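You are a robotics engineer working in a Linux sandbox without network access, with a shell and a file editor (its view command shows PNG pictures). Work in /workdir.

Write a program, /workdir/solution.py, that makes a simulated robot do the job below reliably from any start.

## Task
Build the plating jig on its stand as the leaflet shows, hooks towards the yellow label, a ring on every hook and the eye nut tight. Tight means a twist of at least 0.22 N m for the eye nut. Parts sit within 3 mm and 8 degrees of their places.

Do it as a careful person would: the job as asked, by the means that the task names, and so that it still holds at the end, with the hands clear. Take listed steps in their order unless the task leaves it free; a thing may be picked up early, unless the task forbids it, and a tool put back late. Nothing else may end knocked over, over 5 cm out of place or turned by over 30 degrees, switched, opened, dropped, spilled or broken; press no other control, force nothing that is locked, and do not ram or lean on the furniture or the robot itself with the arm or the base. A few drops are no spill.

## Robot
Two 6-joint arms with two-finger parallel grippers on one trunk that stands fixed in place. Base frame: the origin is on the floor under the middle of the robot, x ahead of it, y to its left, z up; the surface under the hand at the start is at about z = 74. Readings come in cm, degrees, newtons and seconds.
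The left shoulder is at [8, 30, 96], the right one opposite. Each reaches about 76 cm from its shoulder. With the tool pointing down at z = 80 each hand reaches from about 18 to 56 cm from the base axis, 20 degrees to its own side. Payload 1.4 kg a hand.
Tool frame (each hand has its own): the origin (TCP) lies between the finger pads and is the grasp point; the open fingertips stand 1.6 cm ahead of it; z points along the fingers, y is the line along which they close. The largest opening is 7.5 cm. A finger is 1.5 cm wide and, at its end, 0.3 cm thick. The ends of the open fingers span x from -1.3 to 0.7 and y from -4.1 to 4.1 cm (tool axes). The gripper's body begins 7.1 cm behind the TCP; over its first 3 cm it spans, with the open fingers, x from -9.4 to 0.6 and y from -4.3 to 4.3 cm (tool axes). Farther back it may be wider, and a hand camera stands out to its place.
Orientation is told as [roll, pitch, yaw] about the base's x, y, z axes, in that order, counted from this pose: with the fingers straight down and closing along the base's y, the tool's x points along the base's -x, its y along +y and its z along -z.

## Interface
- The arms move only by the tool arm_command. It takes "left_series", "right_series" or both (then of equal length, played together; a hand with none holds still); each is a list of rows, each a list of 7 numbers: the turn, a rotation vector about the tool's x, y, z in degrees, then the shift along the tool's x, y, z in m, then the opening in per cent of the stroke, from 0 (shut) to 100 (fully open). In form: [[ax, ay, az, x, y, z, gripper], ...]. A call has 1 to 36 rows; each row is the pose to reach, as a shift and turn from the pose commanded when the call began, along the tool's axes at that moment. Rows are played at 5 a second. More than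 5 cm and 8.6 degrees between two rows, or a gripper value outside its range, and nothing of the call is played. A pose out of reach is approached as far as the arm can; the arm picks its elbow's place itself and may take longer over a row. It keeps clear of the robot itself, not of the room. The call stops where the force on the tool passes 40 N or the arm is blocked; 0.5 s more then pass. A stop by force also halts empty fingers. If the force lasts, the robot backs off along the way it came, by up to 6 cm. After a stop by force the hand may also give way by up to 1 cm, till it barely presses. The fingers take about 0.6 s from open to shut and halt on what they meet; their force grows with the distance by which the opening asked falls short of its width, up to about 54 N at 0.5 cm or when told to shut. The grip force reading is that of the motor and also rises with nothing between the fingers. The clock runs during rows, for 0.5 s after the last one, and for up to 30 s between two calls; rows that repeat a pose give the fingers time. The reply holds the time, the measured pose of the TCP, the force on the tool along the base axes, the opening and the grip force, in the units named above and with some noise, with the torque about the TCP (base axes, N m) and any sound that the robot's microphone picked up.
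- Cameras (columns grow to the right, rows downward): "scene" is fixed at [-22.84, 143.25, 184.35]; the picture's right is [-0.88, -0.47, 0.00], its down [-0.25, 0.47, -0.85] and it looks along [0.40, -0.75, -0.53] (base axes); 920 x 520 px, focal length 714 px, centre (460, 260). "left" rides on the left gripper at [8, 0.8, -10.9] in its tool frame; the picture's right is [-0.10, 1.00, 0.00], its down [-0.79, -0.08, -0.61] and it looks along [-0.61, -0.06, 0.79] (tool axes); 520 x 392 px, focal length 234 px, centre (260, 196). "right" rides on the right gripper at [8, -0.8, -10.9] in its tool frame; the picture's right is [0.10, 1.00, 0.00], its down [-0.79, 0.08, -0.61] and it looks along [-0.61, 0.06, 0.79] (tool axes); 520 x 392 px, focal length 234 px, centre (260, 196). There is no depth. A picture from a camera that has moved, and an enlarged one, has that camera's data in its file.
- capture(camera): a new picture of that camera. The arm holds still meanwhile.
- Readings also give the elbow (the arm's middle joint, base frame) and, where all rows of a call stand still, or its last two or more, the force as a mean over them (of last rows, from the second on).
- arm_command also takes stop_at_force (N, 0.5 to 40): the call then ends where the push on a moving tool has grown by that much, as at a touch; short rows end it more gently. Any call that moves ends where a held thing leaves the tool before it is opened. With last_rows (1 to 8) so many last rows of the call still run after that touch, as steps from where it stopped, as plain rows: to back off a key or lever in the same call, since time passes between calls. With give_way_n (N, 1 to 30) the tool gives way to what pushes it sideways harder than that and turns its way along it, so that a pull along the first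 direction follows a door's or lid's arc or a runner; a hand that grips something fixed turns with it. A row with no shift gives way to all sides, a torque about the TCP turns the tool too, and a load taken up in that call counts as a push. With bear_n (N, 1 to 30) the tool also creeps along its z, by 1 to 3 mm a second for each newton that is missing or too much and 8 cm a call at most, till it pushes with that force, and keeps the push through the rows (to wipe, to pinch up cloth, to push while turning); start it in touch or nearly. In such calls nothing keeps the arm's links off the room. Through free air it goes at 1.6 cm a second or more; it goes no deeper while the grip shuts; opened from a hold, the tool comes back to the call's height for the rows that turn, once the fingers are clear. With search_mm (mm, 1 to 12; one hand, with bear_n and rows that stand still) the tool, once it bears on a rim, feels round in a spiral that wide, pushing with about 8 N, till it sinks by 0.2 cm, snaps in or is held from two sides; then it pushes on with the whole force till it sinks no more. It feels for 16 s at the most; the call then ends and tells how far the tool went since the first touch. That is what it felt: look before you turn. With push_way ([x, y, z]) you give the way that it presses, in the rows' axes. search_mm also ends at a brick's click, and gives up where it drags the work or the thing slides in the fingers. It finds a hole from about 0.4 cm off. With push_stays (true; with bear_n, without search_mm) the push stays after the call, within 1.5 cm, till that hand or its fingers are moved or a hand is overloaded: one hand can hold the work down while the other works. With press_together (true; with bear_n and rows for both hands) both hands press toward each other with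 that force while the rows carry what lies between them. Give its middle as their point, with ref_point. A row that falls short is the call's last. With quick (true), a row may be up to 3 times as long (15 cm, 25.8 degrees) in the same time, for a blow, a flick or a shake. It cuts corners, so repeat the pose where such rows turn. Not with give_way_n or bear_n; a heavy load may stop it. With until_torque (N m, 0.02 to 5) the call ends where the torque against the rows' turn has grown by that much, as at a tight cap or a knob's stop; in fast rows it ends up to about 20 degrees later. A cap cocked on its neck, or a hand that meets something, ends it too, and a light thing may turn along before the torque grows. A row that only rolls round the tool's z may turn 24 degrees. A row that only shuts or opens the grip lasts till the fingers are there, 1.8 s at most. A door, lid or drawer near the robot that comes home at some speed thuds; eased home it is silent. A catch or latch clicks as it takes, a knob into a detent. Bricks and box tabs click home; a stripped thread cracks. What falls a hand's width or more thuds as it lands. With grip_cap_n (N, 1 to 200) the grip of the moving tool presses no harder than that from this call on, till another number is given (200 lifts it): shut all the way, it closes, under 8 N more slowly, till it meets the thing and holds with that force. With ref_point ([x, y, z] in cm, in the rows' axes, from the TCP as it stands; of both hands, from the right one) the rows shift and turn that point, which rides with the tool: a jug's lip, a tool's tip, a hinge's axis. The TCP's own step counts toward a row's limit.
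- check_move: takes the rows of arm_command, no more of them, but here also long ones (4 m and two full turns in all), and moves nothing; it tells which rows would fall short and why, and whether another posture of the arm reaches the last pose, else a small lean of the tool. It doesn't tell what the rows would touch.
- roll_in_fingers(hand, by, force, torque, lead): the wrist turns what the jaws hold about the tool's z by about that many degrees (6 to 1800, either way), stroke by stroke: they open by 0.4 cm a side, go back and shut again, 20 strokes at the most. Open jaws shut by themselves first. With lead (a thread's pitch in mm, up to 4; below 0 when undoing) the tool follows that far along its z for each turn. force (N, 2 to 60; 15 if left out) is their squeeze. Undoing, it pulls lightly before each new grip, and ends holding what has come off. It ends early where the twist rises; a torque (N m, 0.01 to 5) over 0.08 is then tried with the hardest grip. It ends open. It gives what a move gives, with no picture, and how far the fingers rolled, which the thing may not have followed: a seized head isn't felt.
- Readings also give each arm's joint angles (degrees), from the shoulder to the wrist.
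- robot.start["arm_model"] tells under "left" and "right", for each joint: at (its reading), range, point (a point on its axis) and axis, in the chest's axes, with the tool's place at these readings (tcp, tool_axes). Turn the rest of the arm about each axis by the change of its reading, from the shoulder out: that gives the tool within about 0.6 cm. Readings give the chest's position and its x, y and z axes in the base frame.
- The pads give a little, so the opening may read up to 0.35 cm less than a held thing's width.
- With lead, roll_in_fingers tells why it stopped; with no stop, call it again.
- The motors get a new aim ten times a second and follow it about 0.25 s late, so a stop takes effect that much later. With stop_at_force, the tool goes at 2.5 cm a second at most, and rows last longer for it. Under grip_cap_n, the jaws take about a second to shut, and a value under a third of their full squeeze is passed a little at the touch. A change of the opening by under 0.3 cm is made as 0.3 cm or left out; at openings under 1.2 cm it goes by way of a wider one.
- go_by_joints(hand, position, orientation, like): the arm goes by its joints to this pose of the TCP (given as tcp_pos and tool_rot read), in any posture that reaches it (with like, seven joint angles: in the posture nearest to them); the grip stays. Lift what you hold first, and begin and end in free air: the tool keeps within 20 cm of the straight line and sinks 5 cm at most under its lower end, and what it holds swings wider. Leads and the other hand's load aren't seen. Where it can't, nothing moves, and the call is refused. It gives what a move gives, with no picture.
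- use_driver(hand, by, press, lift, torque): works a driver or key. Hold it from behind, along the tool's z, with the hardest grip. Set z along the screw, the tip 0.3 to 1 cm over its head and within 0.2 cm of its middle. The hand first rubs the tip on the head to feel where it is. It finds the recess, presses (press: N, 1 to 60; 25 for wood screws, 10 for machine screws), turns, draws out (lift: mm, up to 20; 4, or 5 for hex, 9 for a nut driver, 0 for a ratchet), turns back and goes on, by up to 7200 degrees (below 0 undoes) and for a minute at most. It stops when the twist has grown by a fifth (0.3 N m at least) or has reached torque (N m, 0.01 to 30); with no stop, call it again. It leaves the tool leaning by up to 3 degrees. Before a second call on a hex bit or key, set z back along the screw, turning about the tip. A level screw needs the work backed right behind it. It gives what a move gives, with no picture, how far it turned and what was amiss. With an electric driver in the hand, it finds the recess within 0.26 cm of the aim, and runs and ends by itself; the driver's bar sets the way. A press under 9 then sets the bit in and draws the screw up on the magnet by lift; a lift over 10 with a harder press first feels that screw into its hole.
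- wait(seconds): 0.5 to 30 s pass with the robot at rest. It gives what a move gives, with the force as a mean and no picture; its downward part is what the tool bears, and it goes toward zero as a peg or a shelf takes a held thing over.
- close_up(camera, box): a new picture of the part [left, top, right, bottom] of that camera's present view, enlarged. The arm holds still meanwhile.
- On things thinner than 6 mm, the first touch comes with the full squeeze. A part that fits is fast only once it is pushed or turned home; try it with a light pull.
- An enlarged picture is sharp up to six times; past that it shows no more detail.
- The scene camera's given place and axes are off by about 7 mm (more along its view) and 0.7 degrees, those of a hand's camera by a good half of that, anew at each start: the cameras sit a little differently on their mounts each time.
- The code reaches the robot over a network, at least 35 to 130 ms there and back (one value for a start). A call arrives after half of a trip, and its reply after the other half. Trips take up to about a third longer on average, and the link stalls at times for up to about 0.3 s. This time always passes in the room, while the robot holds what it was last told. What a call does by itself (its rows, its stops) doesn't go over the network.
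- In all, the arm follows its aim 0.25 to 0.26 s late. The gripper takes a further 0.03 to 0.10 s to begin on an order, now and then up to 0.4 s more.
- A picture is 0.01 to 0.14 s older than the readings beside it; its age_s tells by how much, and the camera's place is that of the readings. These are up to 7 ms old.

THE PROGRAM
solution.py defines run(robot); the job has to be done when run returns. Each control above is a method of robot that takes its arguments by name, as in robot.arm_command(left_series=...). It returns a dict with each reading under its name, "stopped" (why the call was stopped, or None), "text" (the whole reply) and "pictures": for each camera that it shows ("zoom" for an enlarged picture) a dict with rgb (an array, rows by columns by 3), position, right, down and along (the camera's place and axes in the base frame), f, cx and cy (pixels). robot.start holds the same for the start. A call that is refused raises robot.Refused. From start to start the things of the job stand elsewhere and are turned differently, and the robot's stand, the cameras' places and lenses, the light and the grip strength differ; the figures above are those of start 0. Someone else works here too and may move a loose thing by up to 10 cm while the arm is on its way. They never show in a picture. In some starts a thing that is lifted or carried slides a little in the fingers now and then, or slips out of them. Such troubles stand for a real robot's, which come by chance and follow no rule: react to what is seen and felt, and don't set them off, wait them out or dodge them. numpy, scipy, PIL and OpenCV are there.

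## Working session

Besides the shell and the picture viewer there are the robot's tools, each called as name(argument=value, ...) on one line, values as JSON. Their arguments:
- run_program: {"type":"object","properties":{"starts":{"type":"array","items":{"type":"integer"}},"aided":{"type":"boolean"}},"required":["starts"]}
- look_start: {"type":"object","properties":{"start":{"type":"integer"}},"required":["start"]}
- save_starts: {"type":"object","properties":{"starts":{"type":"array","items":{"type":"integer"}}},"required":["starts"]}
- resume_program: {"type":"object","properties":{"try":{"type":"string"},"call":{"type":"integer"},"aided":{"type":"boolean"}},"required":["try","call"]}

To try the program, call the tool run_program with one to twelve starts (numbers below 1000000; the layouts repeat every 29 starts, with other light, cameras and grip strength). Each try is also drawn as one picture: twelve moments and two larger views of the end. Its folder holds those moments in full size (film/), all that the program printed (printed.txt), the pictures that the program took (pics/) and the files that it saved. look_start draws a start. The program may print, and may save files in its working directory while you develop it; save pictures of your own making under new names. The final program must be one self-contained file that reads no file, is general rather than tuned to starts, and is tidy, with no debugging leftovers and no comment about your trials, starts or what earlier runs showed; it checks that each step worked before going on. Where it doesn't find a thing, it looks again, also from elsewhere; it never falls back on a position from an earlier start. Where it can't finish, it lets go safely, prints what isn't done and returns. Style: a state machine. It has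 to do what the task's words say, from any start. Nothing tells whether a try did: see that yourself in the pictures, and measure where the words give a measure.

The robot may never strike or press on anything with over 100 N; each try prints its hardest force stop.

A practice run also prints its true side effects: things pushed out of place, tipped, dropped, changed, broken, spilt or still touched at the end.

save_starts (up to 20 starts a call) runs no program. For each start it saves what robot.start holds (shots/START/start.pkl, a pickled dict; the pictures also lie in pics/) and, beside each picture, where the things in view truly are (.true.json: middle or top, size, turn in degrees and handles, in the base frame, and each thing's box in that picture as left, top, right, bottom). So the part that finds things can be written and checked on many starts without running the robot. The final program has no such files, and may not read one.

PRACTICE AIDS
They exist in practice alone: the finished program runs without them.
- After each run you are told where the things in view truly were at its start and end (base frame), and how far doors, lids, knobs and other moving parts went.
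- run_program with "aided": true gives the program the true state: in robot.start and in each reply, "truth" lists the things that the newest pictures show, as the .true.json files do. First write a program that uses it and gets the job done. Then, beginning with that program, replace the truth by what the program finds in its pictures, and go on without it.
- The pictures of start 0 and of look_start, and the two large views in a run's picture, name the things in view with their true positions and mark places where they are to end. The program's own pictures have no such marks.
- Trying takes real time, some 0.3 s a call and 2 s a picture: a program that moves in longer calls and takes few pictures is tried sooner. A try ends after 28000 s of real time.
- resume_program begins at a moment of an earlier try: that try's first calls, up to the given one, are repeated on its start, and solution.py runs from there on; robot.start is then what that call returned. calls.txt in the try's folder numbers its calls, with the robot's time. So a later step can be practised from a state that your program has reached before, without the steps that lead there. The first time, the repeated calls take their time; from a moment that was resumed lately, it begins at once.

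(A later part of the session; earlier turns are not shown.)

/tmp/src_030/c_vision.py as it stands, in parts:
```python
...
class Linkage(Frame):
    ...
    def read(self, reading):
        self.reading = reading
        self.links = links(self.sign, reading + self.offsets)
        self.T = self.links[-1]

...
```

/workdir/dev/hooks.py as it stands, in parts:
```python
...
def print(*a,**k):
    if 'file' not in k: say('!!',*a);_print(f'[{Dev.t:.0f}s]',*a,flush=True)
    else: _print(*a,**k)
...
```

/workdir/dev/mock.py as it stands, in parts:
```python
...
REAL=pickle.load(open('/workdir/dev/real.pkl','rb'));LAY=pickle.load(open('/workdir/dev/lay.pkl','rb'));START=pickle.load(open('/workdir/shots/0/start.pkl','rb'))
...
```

```bash
cd /workdir && sed -n 36,330p src/e_bench.py
```

```text
def unexplained(view, pixels, known):
    """Those of the pixels that look at the table's level, with no known thing in the way."""
    ground = view.on_level(pixels, TABLE)
    pixels = pixels[(ground[:, 0] > 15) & (np.linalg.norm(ground - view.eye, axis=1) < 150)]
    for shape, T in known:
        pixels = pixels[np.isinf(first_hits(view, pixels, shape, T)).all(1)]
    return pixels


class Template:
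    """Points on a resting thing that show its paints, and points beside it that should not."""

    steps = (1.0, 0.6, 0.4, 0.25, 0.15, 0)

    def __init__(self, kind, rest):
        self.kind, self.rest = kind, rest
        parts = [(SHAPES[ring], T) for ring, T in RING_SLOTS[::-1]] if kind == "rack" else [(SHAPES[kind], rest)]
        inner, paints = [], []
        for shape, T in parts:
            for points, paint in shape.pieces:
                count = 1 if paint == "mirror" else int(6 + np.ptp(points, axis=0).max())
                mix = RANDOM.dirichlet(np.full(len(points), 0.12 if count > 1 else 50), count)
                inner += list(carry(T, 0.9 * mix @ points + 0.1 * points.mean(0)))
                paints += ["steel" if paint == "mirror" else paint] * count
            if shape.wire:
                line = carry(T, shape.wire[0][::3])
                line = line[line[:, 2] > 2.6] if kind == "rack" else line
                inner, paints = inner + list(line), paints + [shape.wire[2]] * len(line)
        self.inner, self.paints = np.array(inner), np.array(paints)
        self.source = np.repeat(np.arange(len(inner)), 12)
        room = 0.4 + parts[0][0].slim
        outer = self.inner[self.source] + RANDOM.normal(size=(len(self.source), 3)) * room * [1.5, 1.5, 0.5]
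        distance = np.min([shape.distance(carry(inverse(T), outer)) for shape, T in parts], 0)
        beside = RANDOM.permutation(np.flatnonzero((distance > 0.7 * room) & (outer[:, 2] > 0)))[:len(inner) + 20]
        self.outer, self.source = outer[beside], self.source[beside]

    def likeness(self, view, places):
        """How well the picture matches at each place: x, y and yaw on the table."""
        T = shift(places[:, 0], places[:, 1], TABLE) @ turn("z", places[:, 2])
        inner, outer = view.project(carry(T, self.inner)), view.project(carry(T, self.outer))
        score = np.zeros(len(places))
        for paint in set(self.paints):
            image, own = view.paint_map(paint, 1), self.paints == paint
            weight = 0.25 if paint == "steel" and self.kind == "bar" else 1.0
            seen = (lookup(image, inner[:, own]) * view.inside(inner[:, own], 0)).mean(1)
            score += weight * (seen - lookup(image, outer[:, own[self.source]]).mean(1))
        if self.kind in FACING_ROBOT:
            return score / len(set(self.paints))
        return score * (0.4 + 0.6 * ramp(lookup(view.paint_map("table", 8), outer).mean(1), 0.1, 0.4))

    def seeds(self, view, known):
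        """Places that would explain pixels of the first paint."""
        paint = self.paints[0]
        shown = view.paint_map(paint, 1) > 0.5
        if self.kind not in FACING_ROBOT:
            shown &= view.paint_map(paint, 16) < 0.7
        pixels = unexplained(view, RANDOM.permutation(np.argwhere(shown))[:6000, ::-1] + 0.5, known)
        if len(pixels) < 5:
            return np.zeros((0, 3))
        _, cell, crowd = np.unique(pixels // 12, axis=0, return_inverse=True, return_counts=True)
        chance = (0.1 + lookup(view.paint_map("table", 16), pixels[None])[0]) / crowd[cell.ravel()] ** 0.7
        pixels = RANDOM.choice(pixels, 2500, p=chance / chance.sum())
        anchors = RANDOM.choice(self.inner[self.paints == paint], len(pixels))
        widest = {"stand": 12, "rack": 12, "leaflet": 35}.get(self.kind, 180)
        yaws = RANDOM.uniform(-widest, widest, len(pixels))
        middles = view.on_level(pixels, TABLE + anchors[:, 2:]) - carry(turn("z", yaws), anchors[:, None])[:, 0]
        return np.c_[middles[:, :2], yaws]

    def guesses(self, view, known):
        """Likely poses, best first, where no known thing shows."""
        places, sway = self.seeds(view, known), 40 / SHAPES[self.kind].radius
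        for size in self.steps if len(places) else ():
            score = self.likeness(view, places) - (places[:, 0] < 15) - (places[:, 0] > 95)
            places, score, best = places[np.argsort(-score)], np.sort(score)[::-1], []
            while len(places) and len(best) < 8 and score[0] > 0.15:
                best.append(places[0])
                far = np.linalg.norm(places[:, :2] - places[0, :2], axis=1) > 2.0
                places, score = places[far], score[far]
            if not best:
                return []
            places = np.repeat(best, 80, 0) + RANDOM.normal(size=(80 * len(best), 3)) * size * [1, 1, sway]
            if self.kind == "bar":
                places[::3, 2] += 180
            places = np.vstack([best, places])
            if size == 0:
                good = self.likeness(view, np.array(best)) > LEAST_LIKENESS.get(self.kind, 0.28)
                return [shift(x, y, TABLE) @ turn("z", yaw) @ self.rest for x, y, yaw in np.array(best)[good]]
        return []


class RingTemplate(Template):
    """A lying ring mirrors its surroundings; it is told by the sharp edges on both sides of its wire."""

    steps = (0.2, 0.12, 0.06, 0)

    def __init__(self, kind, rest):
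        self.kind, self.rest, self.line = kind, rest, carry(rest, SHAPES[kind].wire[0][::3])

    def seeds(self, view, known):
        pixels = unexplained(view, block(*(np.arange(12.0, size - 12, 4) for size in view.size), (0,))[:, :2], known)
        middles = view.on_level(pixels, TABLE)[:, :2]
        yaws = range(0, 120, 12) if self.kind == "triangle ring" else [0]
        places = [np.c_[middles, np.full(len(middles), yaw)] for yaw in yaws if len(middles)]
        return np.vstack([np.zeros((0, 3))] + [each[np.argsort(-self.likeness(view, each))[:200]] for each in places])

    def likeness(self, view, places):
        points = carry(shift(places[:, 0], places[:, 1], TABLE) @ turn("z", places[:, 2]), self.line)
        pixels, depth = view.project(points), np.maximum(view.local(points)[..., 2:], 2)
        normals = unit(np.roll(pixels, 1, 1) - np.roll(pixels, -1, 1))[..., ::-1] * [-1, 1]
        half = normals * SHAPES[self.kind].wire[1] * view.focal / depth
        return np.mean([view.inside(rim) / (1 + (view.edge_distance(rim, normals) / 2) ** 2)
                        for rim in (pixels + half, pixels - half)], (0, 2))


class LeafletTemplate(Template):
    """The leaflet is told by its foot: paper above, table before it, and no paper beside it."""

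    def __init__(self, kind, rest):
        self.kind, self.rest, lean = kind, rest, turn("y", 30)
        self.inner = carry(lean, block((0,), np.linspace(-19.5, 19.5, 27), (0.6, 2.0)))
        self.paints = np.full(len(self.inner), "paper")
        self.face = carry(lean, block((0,), (-20, -10, 0, 10, 20), np.linspace(3, 29, 8)))
        self.beside = carry(lean, block((0,), (-23, 23), np.linspace(1, 12, 6)))
        self.before = block((-1.5,), np.linspace(-19.5, 19.5, 27), (0,))

    def likeness(self, view, places):
        T = shift(places[:, 0], places[:, 1], TABLE) @ turn("z", places[:, 2])

        def shown(points, paint):
            pixels = view.project(carry(T, points))
            return lookup(view.paint_map(paint, 4), pixels) * view.inside(pixels, 0)

        foot = shown(self.inner, "paper").reshape(len(T), -1, 2).mean(2) * shown(self.before, "table")
        return foot.mean(1) + 0.4 * (shown(self.face, "paper").mean(1) - shown(self.beside, "paper").mean(1))


@lru_cache(maxsize=None)
def templates(kind, fallen):
    style = RingTemplate if kind in RING_KINDS else LeafletTemplate if kind == "leaflet" else Template
    return [style(kind, rest) for rest in resting(kind, fallen)]


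class Route:
    """Seeks a free way in joint angles, with random trees that grow from both of its ends."""

    sweep = np.array([1, 1, 0.8, 0.5, 0.4, 0.25])

    def __init__(self, bench, hand, goal):
        self.bench, self.hand, self.ends = bench, hand, np.array([hand.joints, goal])
        self.room_at_ends = bench.clearance(hand, self.ends, loaded=True)

    def advance(self, a, b, margin=1.5):
        """How far the arm gets from a straight towards b; near the ends of the way less room will do."""
        way = np.linspace(a, b, int(np.abs(b - a) @ self.sweep / 1.2) + 2)
        needed = np.minimum((self.room_at_ends - 0.15 + 0.08 * cdist(way, self.ends)).min(1), margin)
        for first in range(0, len(way), 24):
            tight = self.bench.clearance(self.hand, way[first:first + 24], loaded=True) < needed[first:first + 24]
            if tight.any():
                return way[max(first + tight.argmax() - 3, 0)]
        return b

    def targets(self, count):
        """Postures to grow towards: the tool drawn up and back from either end, and others, ever farther afield."""
        hand, share = self.hand, RANDOM.uniform(-0.2, 1.2, (count, 1)).clip(0, 1)
        joints = self.ends[0] + share * (self.ends[1] - self.ends[0])
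        retreats = RANDOM.uniform((-16, -10, 0), (2, 10, 26), (count, 3)) * RANDOM.uniform(0.3, 1, (count, 1))
        joints[::2] = hand.solve(shift(*retreats.T) @ hand.frames(joints)[-1])[0][::2]
        widths = np.linspace(10, 50, count) * RANDOM.uniform(0, 1, count)
        joints = np.clip(joints + widths[:, None] * RANDOM.normal(size=(count, 6)), *(USABLE + [5, -5]).T)
        same, spare = hand.solve(hand.frames(joints)[-1])
        joints = joints[(spare > 1) & (np.abs(same - joints).max(1) < 1) & (np.abs(joints[:, 0]) < 100)]
        return joints[self.bench.clearance(hand, joints, loaded=True) > 2.5] if len(joints) else joints

    def grow(self, tree, target):
        """Extends the nearest branch of a tree towards the target; returns the new branch."""
        branch = min(tree, key=lambda branch: np.abs(branch[-1] - target) @ self.sweep)
        tree.append(branch + [self.advance(branch[-1], target)])
        return tree[-1]

    def shortened(self, way):
        """The way backwards, with its corners cut where that leaves ample room."""
        way, short = [each for a, b in zip(way, way[1:]) for each in (a, (a + b) / 2)] + way[-1:], []
        while way:
            short.append(way.pop())
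            way = way[:next((k + 1 for k, point in enumerate(way[:-2])
                             if self.advance(short[-1], point, 2.4) is point), len(way))]
        return [point for before, point, after in zip([np.inf] + short, short, short[1:] + [np.inf])
                if not np.allclose(before + after, 2 * point)]

    def find(self):
        """The waypoints after the start, or None."""
        start, goal = self.ends
        if self.advance(start, goal) is goal:
            return self.ends[1:]
        trees = [[start]], [[goal]]
        for count, target in enumerate(self.targets(500)):
            side = count % 2
            mine = self.grow(trees[side], target)
            theirs = self.grow(trees[1 - side], mine[-1])
            if theirs[-1] is mine[-1]:
                way = mine + theirs[-2::-1]
                for _ in range(4 + side):
                    way = self.shortened(way)
                return np.array(way[1:])
        return None


class Bench:
    """The two hands, the things on the table, and looking and moving among them.

    While a ring changes hands, giver holds the true shapes of the giving arm, so that the other can come close.
    While later steps are weighed, foreseen holds the room that the finished jig will take.
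    """

    def __init__(self, robot):
        self.belief, self.things, self.giver, self.edges = Belief(), [], [], None
        self.surveyed, self.foreseen = False, []
        self.hands = [Hand(robot, self.belief, side) for side in SIDES]
        self.chest = shift(*robot.start["chest position"]) @ shift(6)
        self.hands[0].partner, self.hands[1].partner = self.hands[::-1]
        for hand in self.hands:
            view = View(hand.first_picture, hand.camera, hand.cast)
            self.learn_cast(hand, view)
            self.fit_fingers(hand, view)

    def nearer_first(self, y):
        return self.hands[::1 if y > 5 else -1]

    def all_of(self, kind):
        return [thing for thing in self.things if thing.kind == kind and not thing.lost]

    def solids(self, *left_out):
        return [(thing.shape, thing.world()) for thing in self.things if not thing.lost and thing not in left_out]

    def beyond_edges(self, points):
        """How far points lie outside the part of the table on which things stood at first."""
        return (points[..., :2] @ self.edges[:, :2].T + self.edges[:, 2]).max(-1)

    def hiders(self, *left_out):
        return self.solids(*left_out) + [part for hand in self.hands for part in hand.parts()]

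    def known(self, fallen):
        """Shapes that explain what a picture shows; a fallen part may lie on the rack or on the stand's plate."""
        stands, racks = (self.all_of(kind) * fallen for kind in ("stand", "rack"))
        return self.hiders(*stands, *racks) + [(POST, stand.world()) for stand in stands]

    # ------------------------------------------------------------ looking

    def learn_cast(self, hand, view):
        seen, cast = colour_cast(view)
        if seen > hand.wood_seen:
            hand.wood_seen, hand.cast, view.cast, view.maps = seen, cast, cast, {}

    def fit_fingers(self, hand, view):
        shape, T = hand.parts()[0]
        fit = Fit(view, shape, T, self.solids(), self.belief.relative(hand.tool, hand.camera, T[:3, 3])[1])
        if fit.quality > 0.7 and fit.surprise < 25:
            self.belief.absorb(hand.tool, hand.camera, fit)

    def trial(self, view, thing):
        view.refresh()
        T = thing.world()
        return Fit(view, thing.shape, T, self.hiders(thing), self.belief.relative(thing, view.frame, T[:3, 3])[1])

    def follow_ring(self, view, ring):
        """Takes a held ring to have turned towards flat between the fingers, if a picture clearly shows it so."""
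        stages, merits = [ring.T] + ring.flattened(), []
        for ring.T in stages * (len(stages) > 1):
            fit = self.trial(view, ring)
            merits.append(fit.quality * (fit.count >= 24 and fit.surprise < 20))
        ring.T = stages[0]
        if merits and max(merits) > max(merits[0] + 0.08, 0.66):
            ring.T = ring.put_at = stages[np.argmax(merits)]

    def fit(self, view, thing, least=0.5, fewest=14):
        """Fits a thing in a picture, with more and more of its slack if need be, and takes the best fit in.

        Returns whether that fit was good, or None if too little of the thing shows.
        """
        held_ring = thing.kind in RING_KINDS and thing.support() == "hand"
        if held_ring:
            self.follow_ring(view, thing)
        saved, tries, T = self.belief.covariance, [], thing.world()
        edge_on = held_ring and abs(unit(T[:3, 3] - view.eye) @ T[:3, 0]) < 0.4
        for share in (0, 1) if thing.guessed else (0, 0.3, 0.7) if edge_on else (0, 1, 2.5):
            self.belief.covariance = saved.copy()
            thing.stir(share)
            for hand in self.hands:
                self.belief.loosen(hand.tool, hand.wobble() * 3 * share ** 2 * (view.frame is hand.camera))
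            fit = self.trial(view, thing)
            unlikely = 0.04 * share + (0.25 * ramp(thing.wrenched(fit.pose), 12, 37) if held_ring else 0)
            merit = (fit.quality - unlikely) * (fit.count >= fewest + 18 * share and fit.surprise < 20)
            tries.append((merit, fit, self.belief.covariance))
```

View /workdir/runs/030_start188/film/11_1080s.png

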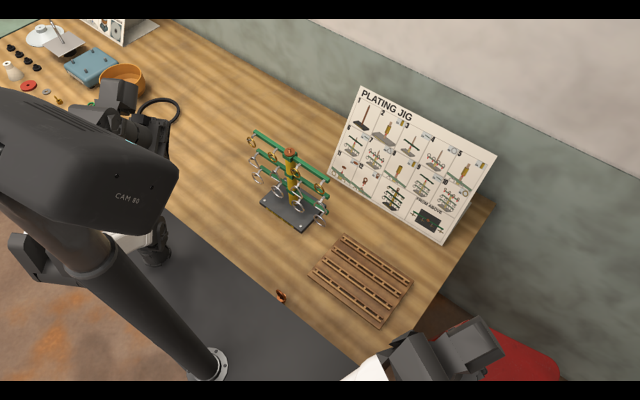

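View /workdir/runs/030_start188/film/00_0s.png

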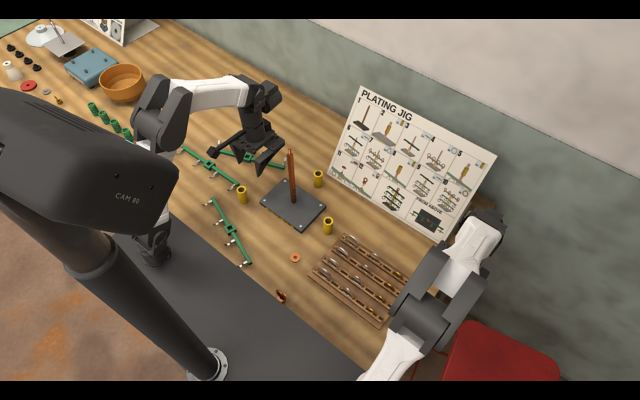

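```bash
cd /workdir && sed -n 330,560p src/e_bench.py; cat > /tmp/near.py <<'E'
import sys;args=sys.argv[1:];sys.argv=['x'];__name__='m'
exec(open('/workdir/dev/mock.py').read())
import cv2
px=np.array([[293,207],[328,232],[318,185],[242,202],[225,230]],np.float32);xy=np.array([[44.5,18.5],[43.7,4.7],[55.1,17.5],[36,31.5],[25.9,27.2]],np.float32)
H,_=cv2.findHomography(px,xy);print(cv2.perspectiveTransform(np.array([[[282,300],[295,257]]],np.float32),H))
for l in sorted(REAL): print(l,[(k,np.round(np.array(v)[[0,1,5]])) for k,v in REAL[l] if k in('nut','washer')])
E
python /tmp/near.py
```

```text
            tries.append((merit, fit, self.belief.covariance))
            if merit > 0.74 or fit.count < fewest / 2:
                break
        merit, fit, self.belief.covariance = max(tries, key=lambda each: each[0])
        if merit < max(least, 0.58 * (thing.kind in RING_KINDS)):
            self.belief.covariance = saved
            return False if fit.count >= fewest else None
        if thing.guessed:
            self.belief.loosen(thing, in_own_axes(ANYWHERE, pose(thing.T[:3, :3], (0, 0, 0))))
            thing.guessed = False
        self.belief.absorb(thing, view.frame, fit)
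        return True

    def zoom_box(self, hand, points, margin):
        """The part of a hand's picture that holds the points with a margin in cm; None if that is all of it."""
        view = View(hand.first_picture, hand.camera, hand.cast)
        pixels = view.project(points)
        pad = margin * view.focal / np.maximum(view.local(points)[:, 2:], 5)
        low, high = np.clip((pixels - pad).min(0), 0, view.size), np.clip((pixels + pad).max(0), 0, view.size)
        size = view.size * max(((high - low) / view.size).max(), 1 / 5)
        corner = np.clip((low + high - size) / 2, 0, view.size - size)
        return None if size[0] > 0.85 * view.size[0] else np.r_[corner, corner + size].round().astype(int).tolist()

    def look(self, hand, things, points=None, margin=1.2):
        """One enlarged picture of the things (or of these points), and for each whether it was there."""
        if points is None:
            points = np.vstack([thing.corners() for thing in things])
        view = hand.picture(self.zoom_box(hand, points, margin))
        return [self.fit(view, thing) for thing in things]

    def look_at(self, hand, thing):
        """Looks at a thing together with what it rests on; says whether it was there.

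        From afar a bar may have been taken for one that lies the other way round; that is put right here.
        """
        if isinstance(thing.parent, Thing):
            return self.look(hand, [thing.parent, thing], thing.corners(), 2.5)[1]
        view, flat = hand.picture(self.zoom_box(hand, thing.corners(), 1.2)), abs(thing.T[2, 2]) > 0.9
        if thing.kind == "bar" and thing.parent is None and flat and self.hooks_lead(view, thing) < -0.25:
            thing.put(None, thing.T @ turn("z", 180), ON_TABLE + LEVEL, thing.slack)
        return self.fit(view, thing)

    def missing(self):
        counts = dict(WANTED, **{kind: 4 for kind in RING_KINDS if self.all_of("rack")})
        return [kind for kind, count in counts.items() if len(self.all_of(kind)) < count]

    def scan(self, hand, points, fallen):
        """A wide picture refits what is known and is searched for what is missing; rings need a closer one."""
        wide = hand.picture()
        self.learn_cast(hand, wide)
        for thing in self.all_of("stand") + self.all_of("bar") + self.all_of("tube"):
            thing.stir(0.15)
            self.fit(wide, thing, 0.7, 40)
        for kind in self.missing():
            view = hand.picture(self.zoom_box(hand, points, 9.0)) if kind in RING_KINDS else wide
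            for template in templates(kind, fallen):
                view.refresh()
                guesses = template.guesses(view, self.known(fallen)) if kind in self.missing() else []
                for seen in [inverse(view.camera) @ T for T in guesses[:5]]:
                    if kind in self.missing():
                        self.try_guess(hand, view, template, hand.camera.world() @ seen, fallen)

    def try_guess(self, hand, view, template, T, fallen):
        """Accepts a guessed thing if its outline fits, also in an enlarged picture, and if it has room."""
        view.refresh()
        kind, rest = template.kind, template.rest
        ground = T @ inverse(rest)
        levels = TABLE + np.array([0, RACK_FLOOR, PLATE_TOP, RACK_TOP] if fallen else [0])
        places = [shift(*view.on_level(view.project(ground[:3, 3]), level)) @ turn("z", azimuth_of(ground[:, 0])) @ rest
                  for level in levels]
        T = next((place for place in places if not self.crowded(kind, place)), None)
        if T is None:
            return
        propped = T is not places[0]
        doubt, slack = (in_own_axes(each + propped * PROPPED_UP, rest)
                        for each in (LEVEL + GUESSED.get(kind, ON_TABLE), ON_TABLE))
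        saved, known = self.belief.snapshot(), list(self.things)
        twins = [thing for thing in self.all_of(kind) if thing.parent is None and apart(thing.world(), T)[0] < 4]
        thing = twins[0] if twins else Thing(self.belief, kind, None, T, doubt)
        thing.put(None, T, doubt, FIXED if kind in FACING_ROBOT else slack)
        thing.guessed, thing.propped = True, propped
        self.things += [] if twins else [thing]
        found = self.confirm_rack(hand, thing) if kind == "rack" else self.confirm(hand, view, thing)
        if not found or (not propped and self.crowded(kind, thing.world(), thing)):
            self.things = known
            self.belief.restore(saved)

    def crowded(self, kind, T, *left_out):
        """Whether a thing at T would stand in another."""
        balls = np.array([[0, 0, 0.3, 0.8]]) if kind in FACING_ROBOT else load_balls(kind)
        return any((shape.distance(carry(inverse(place) @ T, balls[:, :3])) - balls[:, 3]).min() < -0.3
                   for shape, place in self.solids(*left_out))

    def confirm(self, hand, view, thing):
        view.refresh()
        T = thing.world()
        if thing.kind in FACING_ROBOT:
            return self.fit(view, thing, 0.65, 60)
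        shown, whole = (len(outline(view, thing.shape, T, others, 2.0)[0]) for others in (self.hiders(thing), []))
        if shown < 0.7 * whole or view.inside(view.project(carry(T, thing.shape.corners)), 0).mean() < 0.8:
            return False
        if whole > 100 and self.trial(view, thing).quality < 0.45:
            return False
        view = hand.picture(self.zoom_box(hand, carry(T, thing.shape.corners), 1.2))
        if thing.kind == "bar":
            lead = self.hooks_lead(view, thing)
            if abs(lead) < 0.15:
                return False
            thing.T = T @ turn("z", 180 * (lead < 0))
        return self.fit(view, thing, 0.62)

    def hooks_lead(self, view, bar):
        """How much better a picture shows a bar's hooks on the side where they are believed than on the other."""
        fit = self.trial(view, bar)
        turned = Fit(view, bar.shape, fit.pose @ turn("z", 180), self.hiders(bar), spread(0.2, 1.0))
        ours, theirs = (each.quality + hook_evidence(view, each.pose) for each in (fit, turned))
        return (ours - theirs) * (max(fit.quality, turned.quality) > 0.55)

    def confirm_rack(self, hand, rack):
        """The rack's slots look alike, so it is also fitted whole slots away from the guess."""
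        view = hand.picture(self.zoom_box(hand, rack.corners(), 3.0))
        self.things += [Thing(self.belief, kind, rack, slot, IN_SLOT) for kind, slot in RING_SLOTS]
        options = []
        for T in rack.T @ shift(np.array([0, -1, 1]) * SLOT_PITCH):
            rack.T = T
            options.append((self.trial(view, rack).quality, T))
        rack.T = max(options, key=lambda option: option[0])[1]
        return view.inside(view.project(rack.corners())).mean() > 0.7 and self.fit(view, rack, 0.72, 300)

    # ------------------------------------------------------------ keeping clear

    def clearance(self, hand, joints, opening=None, left_out=(), loaded=False, alone=False):
        """Least room, up to 3 cm, round arm and hand (and load, if asked) at each set of joint angles."""
        frames = hand.frames(np.atleast_2d(joints))
        balls = hand_balls(hand.sign)
        if loaded and hand.load is not None:
            carried = load_balls(hand.load.kind)
            balls = np.vstack([balls, np.c_[carry(hand.load.T, carried[:, :3]), carried[:, 3:]]])
        opening = np.reshape(max(hand.width, hand.opening) if opening is None else opening, (-1, 1, 1))
        centres = carry(frames[-1], balls[:, :3]) + opening / 2 * balls[:, 5:] * frames[-1][:, None, :3, 1]
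        centres = np.concatenate([centres] + [carry(frames[k], part[:, :3]) for k, part in ARM_BALLS.items()], 1)
        sizes = np.vstack([balls[:, 3:5]] + [part[:, 3:5] for part in ARM_BALLS.values()]).sum(1)
        radii = np.broadcast_to(sizes, centres.shape[:2])
        room = np.minimum(centres[..., 2] - TABLE - radii + TIP_ALLOWANCE * (sizes < 0.25), 3.0)
        low, high = centres.min((0, 1)) - 9, centres.max((0, 1)) + 9
        still = self.solids(hand.load, *left_out) + [(TRUNK, self.chest)] + self.unknown_space() + self.foreseen
        for (shape, T), reach in [(each, radii) for each in still] + [(each, radii + 0.6) for each in self.giver]:
            corners = carry(T, shape.corners)
            if np.all(corners.max(0) > low) and np.all(corners.min(0) < high):
                local = carry(inverse(T), centres)
                near = (np.abs(local - shape.middle) - shape.corners[-1] + shape.middle).max(-1) < reach + room
                if near.any():
                    room[near] = np.minimum(room[near], shape.distance(local[near]) - reach[near])
        if not (alone or self.giver):
            theirs = hand.partner.bulk()
            gaps = (cdist(centres.reshape(-1, 3), theirs[:, :3]) - theirs[:, 3]).min(1)
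            room = np.minimum(room, gaps.reshape(room.shape) - radii)
        return room.min(1)

    def unknown_space(self):
        """Room that may hold tall things which have not been found yet."""
        depth = 41 if not self.all_of("stand") else 58 if not self.all_of("leaflet") else None
        fog = [] if depth is None else [(FOG, shift(depth, 0, TABLE))]
        return [] if self.surveyed else fog + [(MIST, shift(z=TABLE))]

    def make_room(self, hand, poses):
        """Parks the other hand if it is in the way at any of these tool poses."""
        joints = hand.solve(np.asarray(poses))[0]
        if np.any(self.clearance(hand, joints, loaded=True) < self.clearance(hand, joints, loaded=True, alone=True)):
            self.park(hand.partner)

    def travel(self, hand, T, insist=True):
        """Takes a hand to T through free air; if it insists, the other hand gives way."""
        goal, spare = hand.solve(T)
        if spare < 0:
            raise Trouble("a pose is out of reach")
        path = Route(self, hand, goal).find()
        if path is None and insist and not self.giver:
            self.park(hand.partner)
            path = Route(self, hand, goal).find()
        if path is None:
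            raise Trouble("there is no free way")
        for way in (path, path[-1:]):
            if not hand.follow(way, 1.0 if hand.load is None else 0.8):
                raise Trouble(f"the arm did not get there: {hand.reply['stopped'] or 'out of its reach'}")
            distance, angle = apart(hand.pose(), hand.frames(goal)[-1])
            hand.adrift |= distance > 0.6 or angle > 1.8
            if not hand.adrift:
                break

    def park(self, hand):
        if np.abs(PARKED - hand.joints).max() > 5:
            self.travel(hand, hand.frames(PARKED)[-1], insist=False)

    def go_and_see(self, hand, points, distances, elevations, azimuths=None, left_out=(), alone=False):
        """Takes a camera to the nearest free place from which the points show; says whether there is one."""
        count, target = 400, points.mean(0)
        if azimuths is None:
            azimuths = azimuth_of(target - hand.origin[:3, 3]) + np.array([-50, 50])
        limits = np.array([azimuths, elevations, distances], float)
        azimuth, elevation, distance = RANDOM.uniform(*limits.T, (count, 3)).T
        eyes = target - (turn("z", azimuth) @ turn("y", elevation))[:, :3, 0] * distance[:, None]
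        poses = shift(*eyes.T) @ pointing(azimuth, 68 - elevation) @ shift(*-hand.camera.T[:3, 3])
        blockers = self.solids(*left_out) + ([] if alone else hand.partner.parts())

        def shows(eye, shapes):
            depths = [shape.depths(carry(inverse(T), eye), (points - eye) @ T[:3, :3]).min(1) for shape, T in shapes]
            return np.mean(np.min(depths + [np.ones(len(points))], 0) > 0.97) > 0.7

        view = View(hand.first_picture, hand.camera, hand.cast)
        sight = target - view.eye
        now = *bearing(sight), np.linalg.norm(sight)
        if (np.all(np.abs(now - limits.mean(1)) < np.ptp(limits, axis=1) / 2 + 3) and view.local(target)[2] > 0
                and view.inside(view.project(points), 30).all() and shows(view.eye, blockers + hand.parts())):
            return True
        joints, spare = hand.solve(poses)
        usable = np.flatnonzero(spare > 5)
        usable = usable[np.argsort(np.abs(joints[usable] - hand.joints).max(1))][:100]
        for k in usable[self.clearance(hand, joints[usable], alone=alone) > 2.5] if len(usable) else []:
            if shows(eyes[k], blockers):
                try:
                    if alone:
                        self.make_room(hand, [poses[k]])
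                    self.travel(hand, poses[k], insist=alone)
                except Slip:
                    raise
                except Trouble as trouble:
                    print(f"going to look: {trouble}")
                    return False
                return True
        return False
[[[21.7  0.7]
  [32.4  6.3]]]
0 [('nut', array([ 36., -22., -67.])), ('washer', array([ 45.,   6., -49.]))]
1 [('nut', array([  47.,   34., -102.])), ('washer', array([ 34., -20.,  18.]))]
2 [('nut', array([38., 11., 27.])), ('washer', array([  52.,   -9., -132.]))]
3 [('nut', array([ 41.,   4., -60.])), ('washer', array([32., 26.,  4.]))]
4 [('nut', array([ 40.,   2., -89.])), ('washer', array([ 49.,  -5., 119.]))]
5 [('nut', array([36., 26.,  1.])), ('washer', array([32., 20., 70.]))]
6 [('nut', array([  32.,  -11., -177.])), ('washer', array([ 61., -29.,  77.]))]
7 [('nut', array([42., 24., 33.])), ('washer', array([44., 16., 88.]))]
8 [('nut', array([42., 10., 57.])), ('washer', array([  36.,   26., -110.]))]
9 [('nut', array([ 37.,  10., -55.])), ('washer', array([32., -5., 80.]))]
10 [('nut', array([ 66.,  -5., -61.])), ('washer', array([ 33., -22.,  33.]))]
11 [('nut', array([ 46.,  -1., 116.])), ('washer', array([33.,  6., 80.]))]
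12 [('nut', array([ 38.,  -5., -88.])), ('washer', array([47.,  7.,  7.]))]
13 [('nut', array([  41.,    8., -169.])), ('washer', array([ 34., -33., -74.]))]
14 [('nut', array([20.,  1., -2.])), ('washer', array([ 31.,   6., -10.]))]
15 [('nut', array([ 30.,   0., -90.])), ('washer', array([29., -8., -1.]))]
16 [('washer', array([43.,  2., 98.])), ('nut', array([ 66., -12., 171.]))]
17 [('nut', array([ 26.,  10., -67.])), ('washer', array([ 38.,  11., -95.]))]
18 [('nut', array([ 52.,  22., 171.])), ('washer', array([ 34., -12.,  34.]))]
19 [('nut', array([ 25., -18.,  -2.])), ('washer', array([  39.,   12., -152.]))]
20 [('washer', array([39., 18., 50.])), ('nut', array([ 37., -27., -80.]))]
21 [('nut', array([ 32., -13., -67.])), ('washer', array([43., 31., 95.]))]
22 [('nut', array([ 58.,  -3., 109.])), ('washer', array([59., 14., 53.]))]
23 [('nut', array([ 36., -11., -89.])), ('washer', array([ 43.,  17., -64.]))]
24 [('nut', array([46., -2., 87.])), ('washer', array([73., 17., -5.]))]
25 [('nut', array([ 42.,  13., 172.])), ('washer', array([  30.,   34., -136.]))]
28 [('washer', array([  34.,   39., -163.])), ('nut', array([ 28.,  43., -67.]))]
```

```bash
cd /workdir && cat src/d_hand.py; grep -n "TRUNK\|USABLE\|PARKED" src/[abc]*.py; sed -n '/^def hand_balls/,/^def load_balls/p' src/b_shapes.py
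```

```text
# ---------------------------------------------------------------- moving an arm

STROKE, GAPE, LET_GO = 7.5, 2.0, 1.3
FULL_SQUEEZE, LOOSE_SQUEEZE = 200, 10
PLAY = np.array([0.2, 0.03, 0.05, 0.06, 0.08, 0.18])
SOFTNESS = np.array([0.75, 0.8, 0.75, 5.4, 5.4, 5.4])
FRICTION = np.array([0.62, 0.27, 0.56, 0.81, 0.77, 0.94])
FRICTION_PER_TORQUE = np.array([0, 0.156, 0.11, 0.62, 1.3, 0])
OWN_WEIGHTS = ((2, (0, 0, 0), 7.0), (3, (0, 0, 0), 15.0), (6, (-HAND_OFFSET, 0, -10), 5.0))
LOAD_WEIGHTS = {"bar": 1.66, "nut": 0.6}
RUN_UP = np.array([0.5, 0.7, 0.8, 0.8, 0.7, 0.8])


def pose_from_reading(position, angles):
    roll, pitch, yaw = angles
    return shift(*position) @ turn("z", yaw) @ turn("y", pitch) @ turn("x", roll) @ DOWN


def camera_from_picture(picture):
    u, _, v = np.linalg.svd(np.array([picture["right"], picture["down"], picture["along"]]).T)
    return pose(u @ v, picture["position"])


def wrist_spare(joints):
    """Degrees that the wrist can still rise; less with the elbow stretched, where the robot's own solver strays."""
    return USABLE[3, 1] - joints[..., 3] - 6 * ramp(joints[..., 2], 55, 28)


def between(A, B, spacing=1.0):
    """Poses on the straight way from A to B, A left out."""
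    distance, angle = apart(A, B)
    step, count = step_of(inverse(A) @ B), int(max(distance, angle / 3) / spacing) + 1
    return np.array([A @ nudge(step * k / count) for k in range(1, count + 1)])


class Hand:
    """One arm. Its soft joints trail their aims by sag and friction, so the aims lead by as much.

    For each joint a local bias and the friction's scale are learnt as the arm moves.
    """

    def __init__(self, robot, belief, side):
        start = robot.start
        self.robot, self.belief, self.side, self.sign = robot, belief, side, SIDES[side]
        self.origin = shift(*start["chest position"]) @ shift(6, 30 * self.sign)
        read = pose_from_reading(start[side + "_tcp_pos"], start[side + "_tool_rot"])
        self.reading = joints_for(self.sign, inverse(self.origin) @ read)[0]
        self.joints = self.goal = self.aim = self.reading
        self.heading = np.zeros(6)
        self.lag, self.lag_doubt = np.tile([0.0, 1.0], (6, 1)), np.tile(np.diag([0.15, 0.12]) ** 2, (6, 1, 1))
        camera = camera_from_picture(start["pictures"][side])
        self.mount = pose((inverse(read) @ camera)[:3, :3], (8.01, 0.784 * self.sign, -10.93))
        self.picture_shift = shift(*(read @ self.mount - camera)[:3, 3])
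        self.base = Frame(belief, None, self.origin, spread(0.8, 1.0))
        self.linkage = Linkage(belief, self.base, self.sign, self.joints)
        self.tool = Frame(belief, self.linkage, np.eye(4), self.wobble())
        self.camera = Frame(belief, self.tool, self.mount, spread(0.4, 0.5))
        self.opening = self.width = STROKE
        self.cast, self.wood_seen = np.zeros(3), 0
        self.load = self.hold = self.partner = None
        self.reply, self.adrift, self.first_picture = start, False, start["pictures"][side]

    def wobble(self):
        """Covariance of the part of the tool's pose error that changes with every move."""
        T = self.linkage.world()
        effect = np.kron(np.eye(2), T[:3, :3].T) @ self.linkage.own_effect(T[:3, 3])
        return effect @ effect.T * math.radians(0.16) ** 2 + spread(0.09, 0.15)

    def pose(self):
        return self.tool.world()

    def frames(self, joints):
        """World frames of the links and of the tool at these joint angles."""
        frames = [self.base.T @ link for link in links(self.sign, joints + self.linkage.offsets)]
        return frames[:-1] + [frames[-1] @ self.tool.T]

    def solve(self, T):
        """Joint angles that truly bring the tool to T, and the degrees by which the tool could still turn."""
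        joints, spare = joints_for(self.sign, inverse(self.base.T) @ T @ inverse(self.tool.T))
        joints = joints - self.linkage.offsets
        spare = np.minimum(spare, np.minimum(joints - USABLE[:, 0], USABLE[:, 1] - joints))
        spare[..., 3] = np.minimum(spare[..., 3], wrist_spare(joints))
        spare[..., [3, 5]] *= np.abs(np.sin(np.radians(joints[..., [4]])))
        return joints, spare.min(-1)

    def lean_to(self, T, start):
        """Joint angles for a pose just out of reach: the tool, or its load, gets to its place but leans a little."""
        point = np.zeros(3) if self.load is None else self.load.T[:3, 3]

        def miss(joints):
            off = inverse(T) @ self.frames(joints)[-1]
            return np.r_[carry(off, point) - point, 3 * rotation_vector(off[:3, :3]), min(wrist_spare(joints), 0)]

        found = least_squares(miss, np.clip(start, *USABLE.T), bounds=USABLE.T, ftol=1e-3, max_nfev=25)
        if np.linalg.norm(found.fun[:3]) > 0.5 or np.linalg.norm(found.fun[3:]) > 3 * math.radians(15):
            raise Trouble("a pose is out of reach")
        return found.x

    def parts(self, joints=None):
        """Shapes and poses of the hand and the arm."""
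        frames = self.frames(self.joints if joints is None else joints)
        return [(hand_shape(round(self.width, 1)), frames[-1])] + [(s, frames[k]) for k, s in LINK_SHAPES.items()]

    def bulk(self):
        """Generous balls round the arm, for the other one to keep out of: centres and radii."""
        frames = self.frames(self.joints)
        groups = [(frames[-1], np.array([(0, 0, -1, 5.0), (-4.4, 0, -7, 8.0), (-4.4, 0, -16, 4.5), (8, 0, -12, 3.0)])),
                  (frames[1], np.array([(0, 0, 0, 6.0), (0, 0, 7, 5.0)]))]
        groups += [(frames[k], balls) for k, balls in ARM_BALLS.items()]
        return np.vstack([np.c_[carry(T, balls[:, :3]), balls[:, 3] + 2.0] for T, balls in groups])

    def take_pose(self, read):
        reading = joints_for(self.sign, inverse(self.origin) @ read)[0]
        moved = np.linalg.norm(reading - self.reading)
        self.joints, self.reading = np.clip(self.joints, reading - PLAY, reading + PLAY), reading
        self.linkage.read(self.joints)
        if moved > 0.25:
            self.belief.fade(self.tool, math.exp(-moved / 25) * (1 - 0.15 * min(moved / 2, 1)), self.wobble())

    def take(self, reply):
        self.reply, self.width = reply, reply[self.side + "_grip_width"]
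        self.take_pose(pose_from_reading(reply[self.side + "_tcp_pos"], reply[self.side + "_tool_rot"]))

    def picture(self, box=None):
        reply = self.robot.capture(camera=self.side) if box is None else self.robot.close_up(camera=self.side, box=box)
        picture = reply["pictures"][self.side if box is None else "zoom"]
        self.take_pose(self.picture_shift @ camera_from_picture(picture) @ inverse(self.mount))
        return View(picture, self.camera, self.cast)

    def order(self, control, **arguments):
        """Calls the robot; a stop makes the measured poses the aims of both arms. Says whether there was none."""
        try:
            reply = getattr(self.robot, control)(**arguments)
        except self.robot.Refused as refusal:
            raise Trouble(f"a move was refused: {refusal}") from refusal
        for hand in (self, self.partner):
            hand.take(reply)
            if reply["stopped"]:
                hand.lose_aim()
        return not reply["stopped"]

    def lose_aim(self):
        self.aim, self.heading, self.adrift = self.reading.copy(), np.zeros(6), True

    def play(self, aims, **options):
        """Plays joint aims as rows; says whether they all ran."""
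        poses = list(links(self.sign, np.vstack([self.aim, aims]))[-1])
        rows = poses[:1]
        for T in poses[1:]:
            distance, angle = apart(rows[-1], T)
            rows += [T] if distance < 4.8 and angle < 8.2 else list(between(rows[-1], T, 2.5))
        ran = True
        for first in range(0, len(rows) - 1, 36):
            steps = [step_of(inverse(rows[first]) @ T) for T in rows[first + 1:first + 37]]
            series = [[*np.degrees(step[3:]).tolist(), *(step[:3] / 100).tolist(), self.opening / STROKE * 100]
                      for step in steps]
            ran = self.order("arm_command", **{self.side + "_series": series}, **options)
            self.aim = joints_for(self.sign, rows[first + len(steps)])[0]
            fell_short = "out of reach" in self.reply["text"]
            self.adrift |= fell_short
            if not ran or fell_short and np.abs(self.aim - self.reading).max() > 3:
                self.lose_aim()
                ran = False
                break
        for hand in (self, self.partner):
            hand.check_load()
        return ran

    def anchor(self):
        """After a stop the commanded pose is known only roughly; this sets it to the present pose."""
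        position, angles, joints = (self.reply[self.side + key] for key in ("_tcp_pos", "_tool_rot", "_joint angles"))
        try:
            if self.order("go_by_joints", hand=self.side, position=position, orientation=angles, like=joints):
                self.aim = joints_for(self.sign, inverse(self.origin) @ pose_from_reading(position, angles))[0]
        except Trouble as trouble:
            print(f"anchoring the {self.side} arm: {trouble}")
        self.adrift, self.heading = False, np.zeros(6)

    def check_load(self):
        left_the_tool = f"({self.side} hand): the held thing left" in (self.reply["stopped"] or "")
        if self.load is not None and (self.width < 0.08 or left_the_tool):
            thing, self.load = self.load, None
            thing.lose(thing.world())
            self.grip(self.hold.width + LET_GO, 3)
            raise Slip(f"the {thing.kind} slipped out")

    def schedule(self, path, pace):
        """Joint goals, one a row, that start and end gently; pace 1 is about 17 cm a second."""
        path = np.vstack([np.linspace(a, b, int(np.abs(b - a).max() / 3) + 2)[:-1] for a, b in zip(path, path[1:])]
                         + [path[-1:]])
        tools = links(self.sign, path)[-1]
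        spans = [max(d / 3.5, a / 6.5) for d, a in map(apart, tools, tools[1:])]
        clock = np.r_[0, np.cumsum(np.maximum(spans, np.abs(np.diff(path, axis=0)).max(1) / 7))]
        count = int(clock[-1] / pace + 2.3 * min(1.0, math.sqrt(clock[-1] / pace))) + 1
        speeds = np.minimum(np.minimum(np.arange(count) + 1, count - np.arange(count) - 0.4) / 3, 1)
        return np.array([np.interp(np.cumsum(speeds) / speeds.sum() * clock[-1], clock, q) for q in path.T]).T

    def steer(self, goals, free=True, press=0.0, **options):
        """Plays joint goals, pressing down with so many newtons. Only free moves teach the lags."""
        weight, centre = (0.0, np.zeros(3)) if self.load is None else (
            LOAD_WEIGHTS.get(self.load.kind, 0.2), self.load.T[:3, 3])
        own, extra = (moments(self.sign, goals, each) for each in (OWN_WEIGHTS, [(6, centre, weight - press)]))
        sags, bands = SOFTNESS * (extra + 0.04 * own), FRICTION + FRICTION_PER_TORQUE * np.abs(own + extra)
        self.goal, before, keep = goals[-1], self.joints, math.exp(-np.linalg.norm(goals[-1] - self.joints) / 30)
        self.lag[:, 0] *= keep
        self.lag_doubt = self.lag_doubt * np.outer([keep, 1], [keep, 1]) + np.diag([0.15 ** 2 * (1 - keep ** 2), 1e-5])
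        aims, turned_at = [], before
        for goal, sag, band in zip(goals, sags, bands):
            moving = np.abs(goal - turned_at) > 0.1
            self.heading = np.where(moving, np.sign(goal - turned_at), self.heading)
            turned_at = np.where(moving, goal, turned_at)
            aims.append(goal + sag + self.lag[:, 0] + self.heading * band * self.lag[:, 1])
        ran = self.play(np.clip(aims + aims[-1:], LIMITS[:, 0] + 0.5, LIMITS[:, 1] - 0.5), **options)
        slid = np.minimum(np.abs(self.joints - before), np.abs(goals[-1] - goals[-5:][0]) / 0.7) > RUN_UP
        for k in np.flatnonzero(slid) if ran and free else []:
            self.learn_lag(k, np.array([1, self.heading[k] * bands[-1, k]]), self.aim[k] - self.joints[k] - sags[-1, k])
        return ran

    def learn_lag(self, joint, row, lag):
        doubt = self.lag_doubt[joint]
        gain = doubt @ row / (row @ doubt @ row + 0.18 ** 2)
        self.lag[joint] += gain * np.clip(lag - row @ self.lag[joint], -0.6, 0.6)
        doubt -= np.outer(gain, row @ doubt)

    def follow(self, path, pace=1.0, free=True, **options):
        if self.adrift:
            self.anchor()
        return self.steer(self.schedule(np.vstack([self.joints, path]), pace), free, **options)

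    def path_through(self, poses):
        path, spare = self.solve(np.asarray(poses))
        for k in np.flatnonzero(spare < 0):
            path[k] = self.lean_to(poses[k], path[k - 1] if k else self.joints)
        return path

    def trace(self, poses, pace=0.5, free=True, **options):
        return self.follow(self.path_through(poses), pace, free, **options)

    def line(self, T, pace=0.5, free=True, **options):
        return self.trace(between(self.pose(), T), pace, free, **options)

    def miss(self, T):
        return self.pose()[:3, 3] - T[:3, 3]

    def settle(self, T, away, tolerances, attempts=2):
        """While T is missed, backs off and comes again with every joint sliding, so that the lags repeat."""
        for attempt in range(attempts):
            if self.adrift or np.linalg.norm(self.miss(T) / tolerances) < 1 + 0.25 * attempt:
                return
            goal, back = self.path_through([T, shift(*away) @ T])
            back -= goal
            back = np.where(np.abs(back) > RUN_UP, back, np.copysign(RUN_UP, back + 0.1))
            self.steer(goal + np.array([0.7, 1, 1, 1, 0.7, 0.4, 0.15, 0, 0])[:, None] * back, free=False)
            self.lag[:, 0] += 0.7 * np.clip(goal - self.joints, -0.6, 0.6)

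    def stir_round(self, T, radius, press):
        """Presses down at T while circling and wagging, so that the load finds its way in."""
        phase = np.arange(14) * math.pi / 3.5
        size = radius * np.minimum(np.arange(14) + 1, 14 - np.arange(14)).clip(0, 3) / 3
        centre = shift(*self.load.world()[:3, 3])
        wag = centre @ turn("z", 8 * size * np.sin(0.6 * phase)) @ inverse(centre)
        poses = shift(size * np.cos(phase), size * np.sin(phase)) @ wag @ T
        self.steer(self.path_through([*poses, T]), free=False, press=press)

    def grip(self, opening, rows=2, squeeze=FULL_SQUEEZE):
        self.opening = opening
        self.play([self.aim] * rows, grip_cap_n=squeeze)
        return self.width
src/a_head.py:134:USABLE = LIMITS + np.array([[1.5, -1.5], [1.5, -1.5], [25, -1.5], [1.5, -1.5], [8, -8], [1.5, -1.5]])
src/b_shapes.py:179:TRUNK = Shape([(block((-20, 12), (-47, 47), (-22, -9)), "robot"), (block((-20, 10), (-47, 47), (-9, -4)), "robot"),
def hand_balls(sign):
    """Balls that fill the shut hand, in the tool's frame: centre, radius, extra room wanted, and way of opening."""
    rows = ((1.45, (-0.45, 0.45), 0.12, 0.17, 0), (0.7, (-1.1, -0.35, 0.38), 0.18, 0.22, 0),
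            (-0.3, (-1.9, -0.8, 0.3), 0.27, 0.3, 0), (-1.5, (-2.9, -1.3, 0.25), 0.37, 0.4, 0.1),
            (-3.0, (-4.0, -2.0, -0.1), 0.8, 0.7, 0.1), (-4.7, (-5.2, -2.8, -0.4), 1.25, 1.0, 0.2),
            (-6.4, (-8.2, -5.4, -2.8, -0.5), 1.5, 1.2, 0.2))
    balls = [(x, side * y, z, radius, room, side) for z, xs, y, radius, room in rows for x in xs for side in (1, -1)]
    balls += [(x, y, -8.05, 1.1, 0.2, 0) for x in (-8.5, -5.8, -3.0, -0.4) for y in (-3.5, -1.75, 0, 1.75, 3.5)]
    balls += [(-HAND_OFFSET, 0, -11.5, 3.3, 0.5, 0), (-HAND_OFFSET, 0, -HAND, 3.8, 0.8, 0), (2, 0, -12, 0.9, 0.3, 0),
              (5, 0, -12, 0.9, 0.3, 0), (8.8, 0.8 * sign, -11.9, 1.7, 0.2, 0)]
    return np.array(balls)


ARM_BALLS = {1: np.array([(0, 0, z, 4.2, 1.0) for z in (14, 20, UPPER_ARM)]),
             2: np.array([(x, 0, FOREARM_RISE, 3.8, 1.0) for x in (4, 9, 14, 19, FOREARM)]),
             3: np.array([(4, 0, -WRIST, 3.3, 1.0)])}


@lru_cache(maxsize=None)
def load_balls(kind):
```

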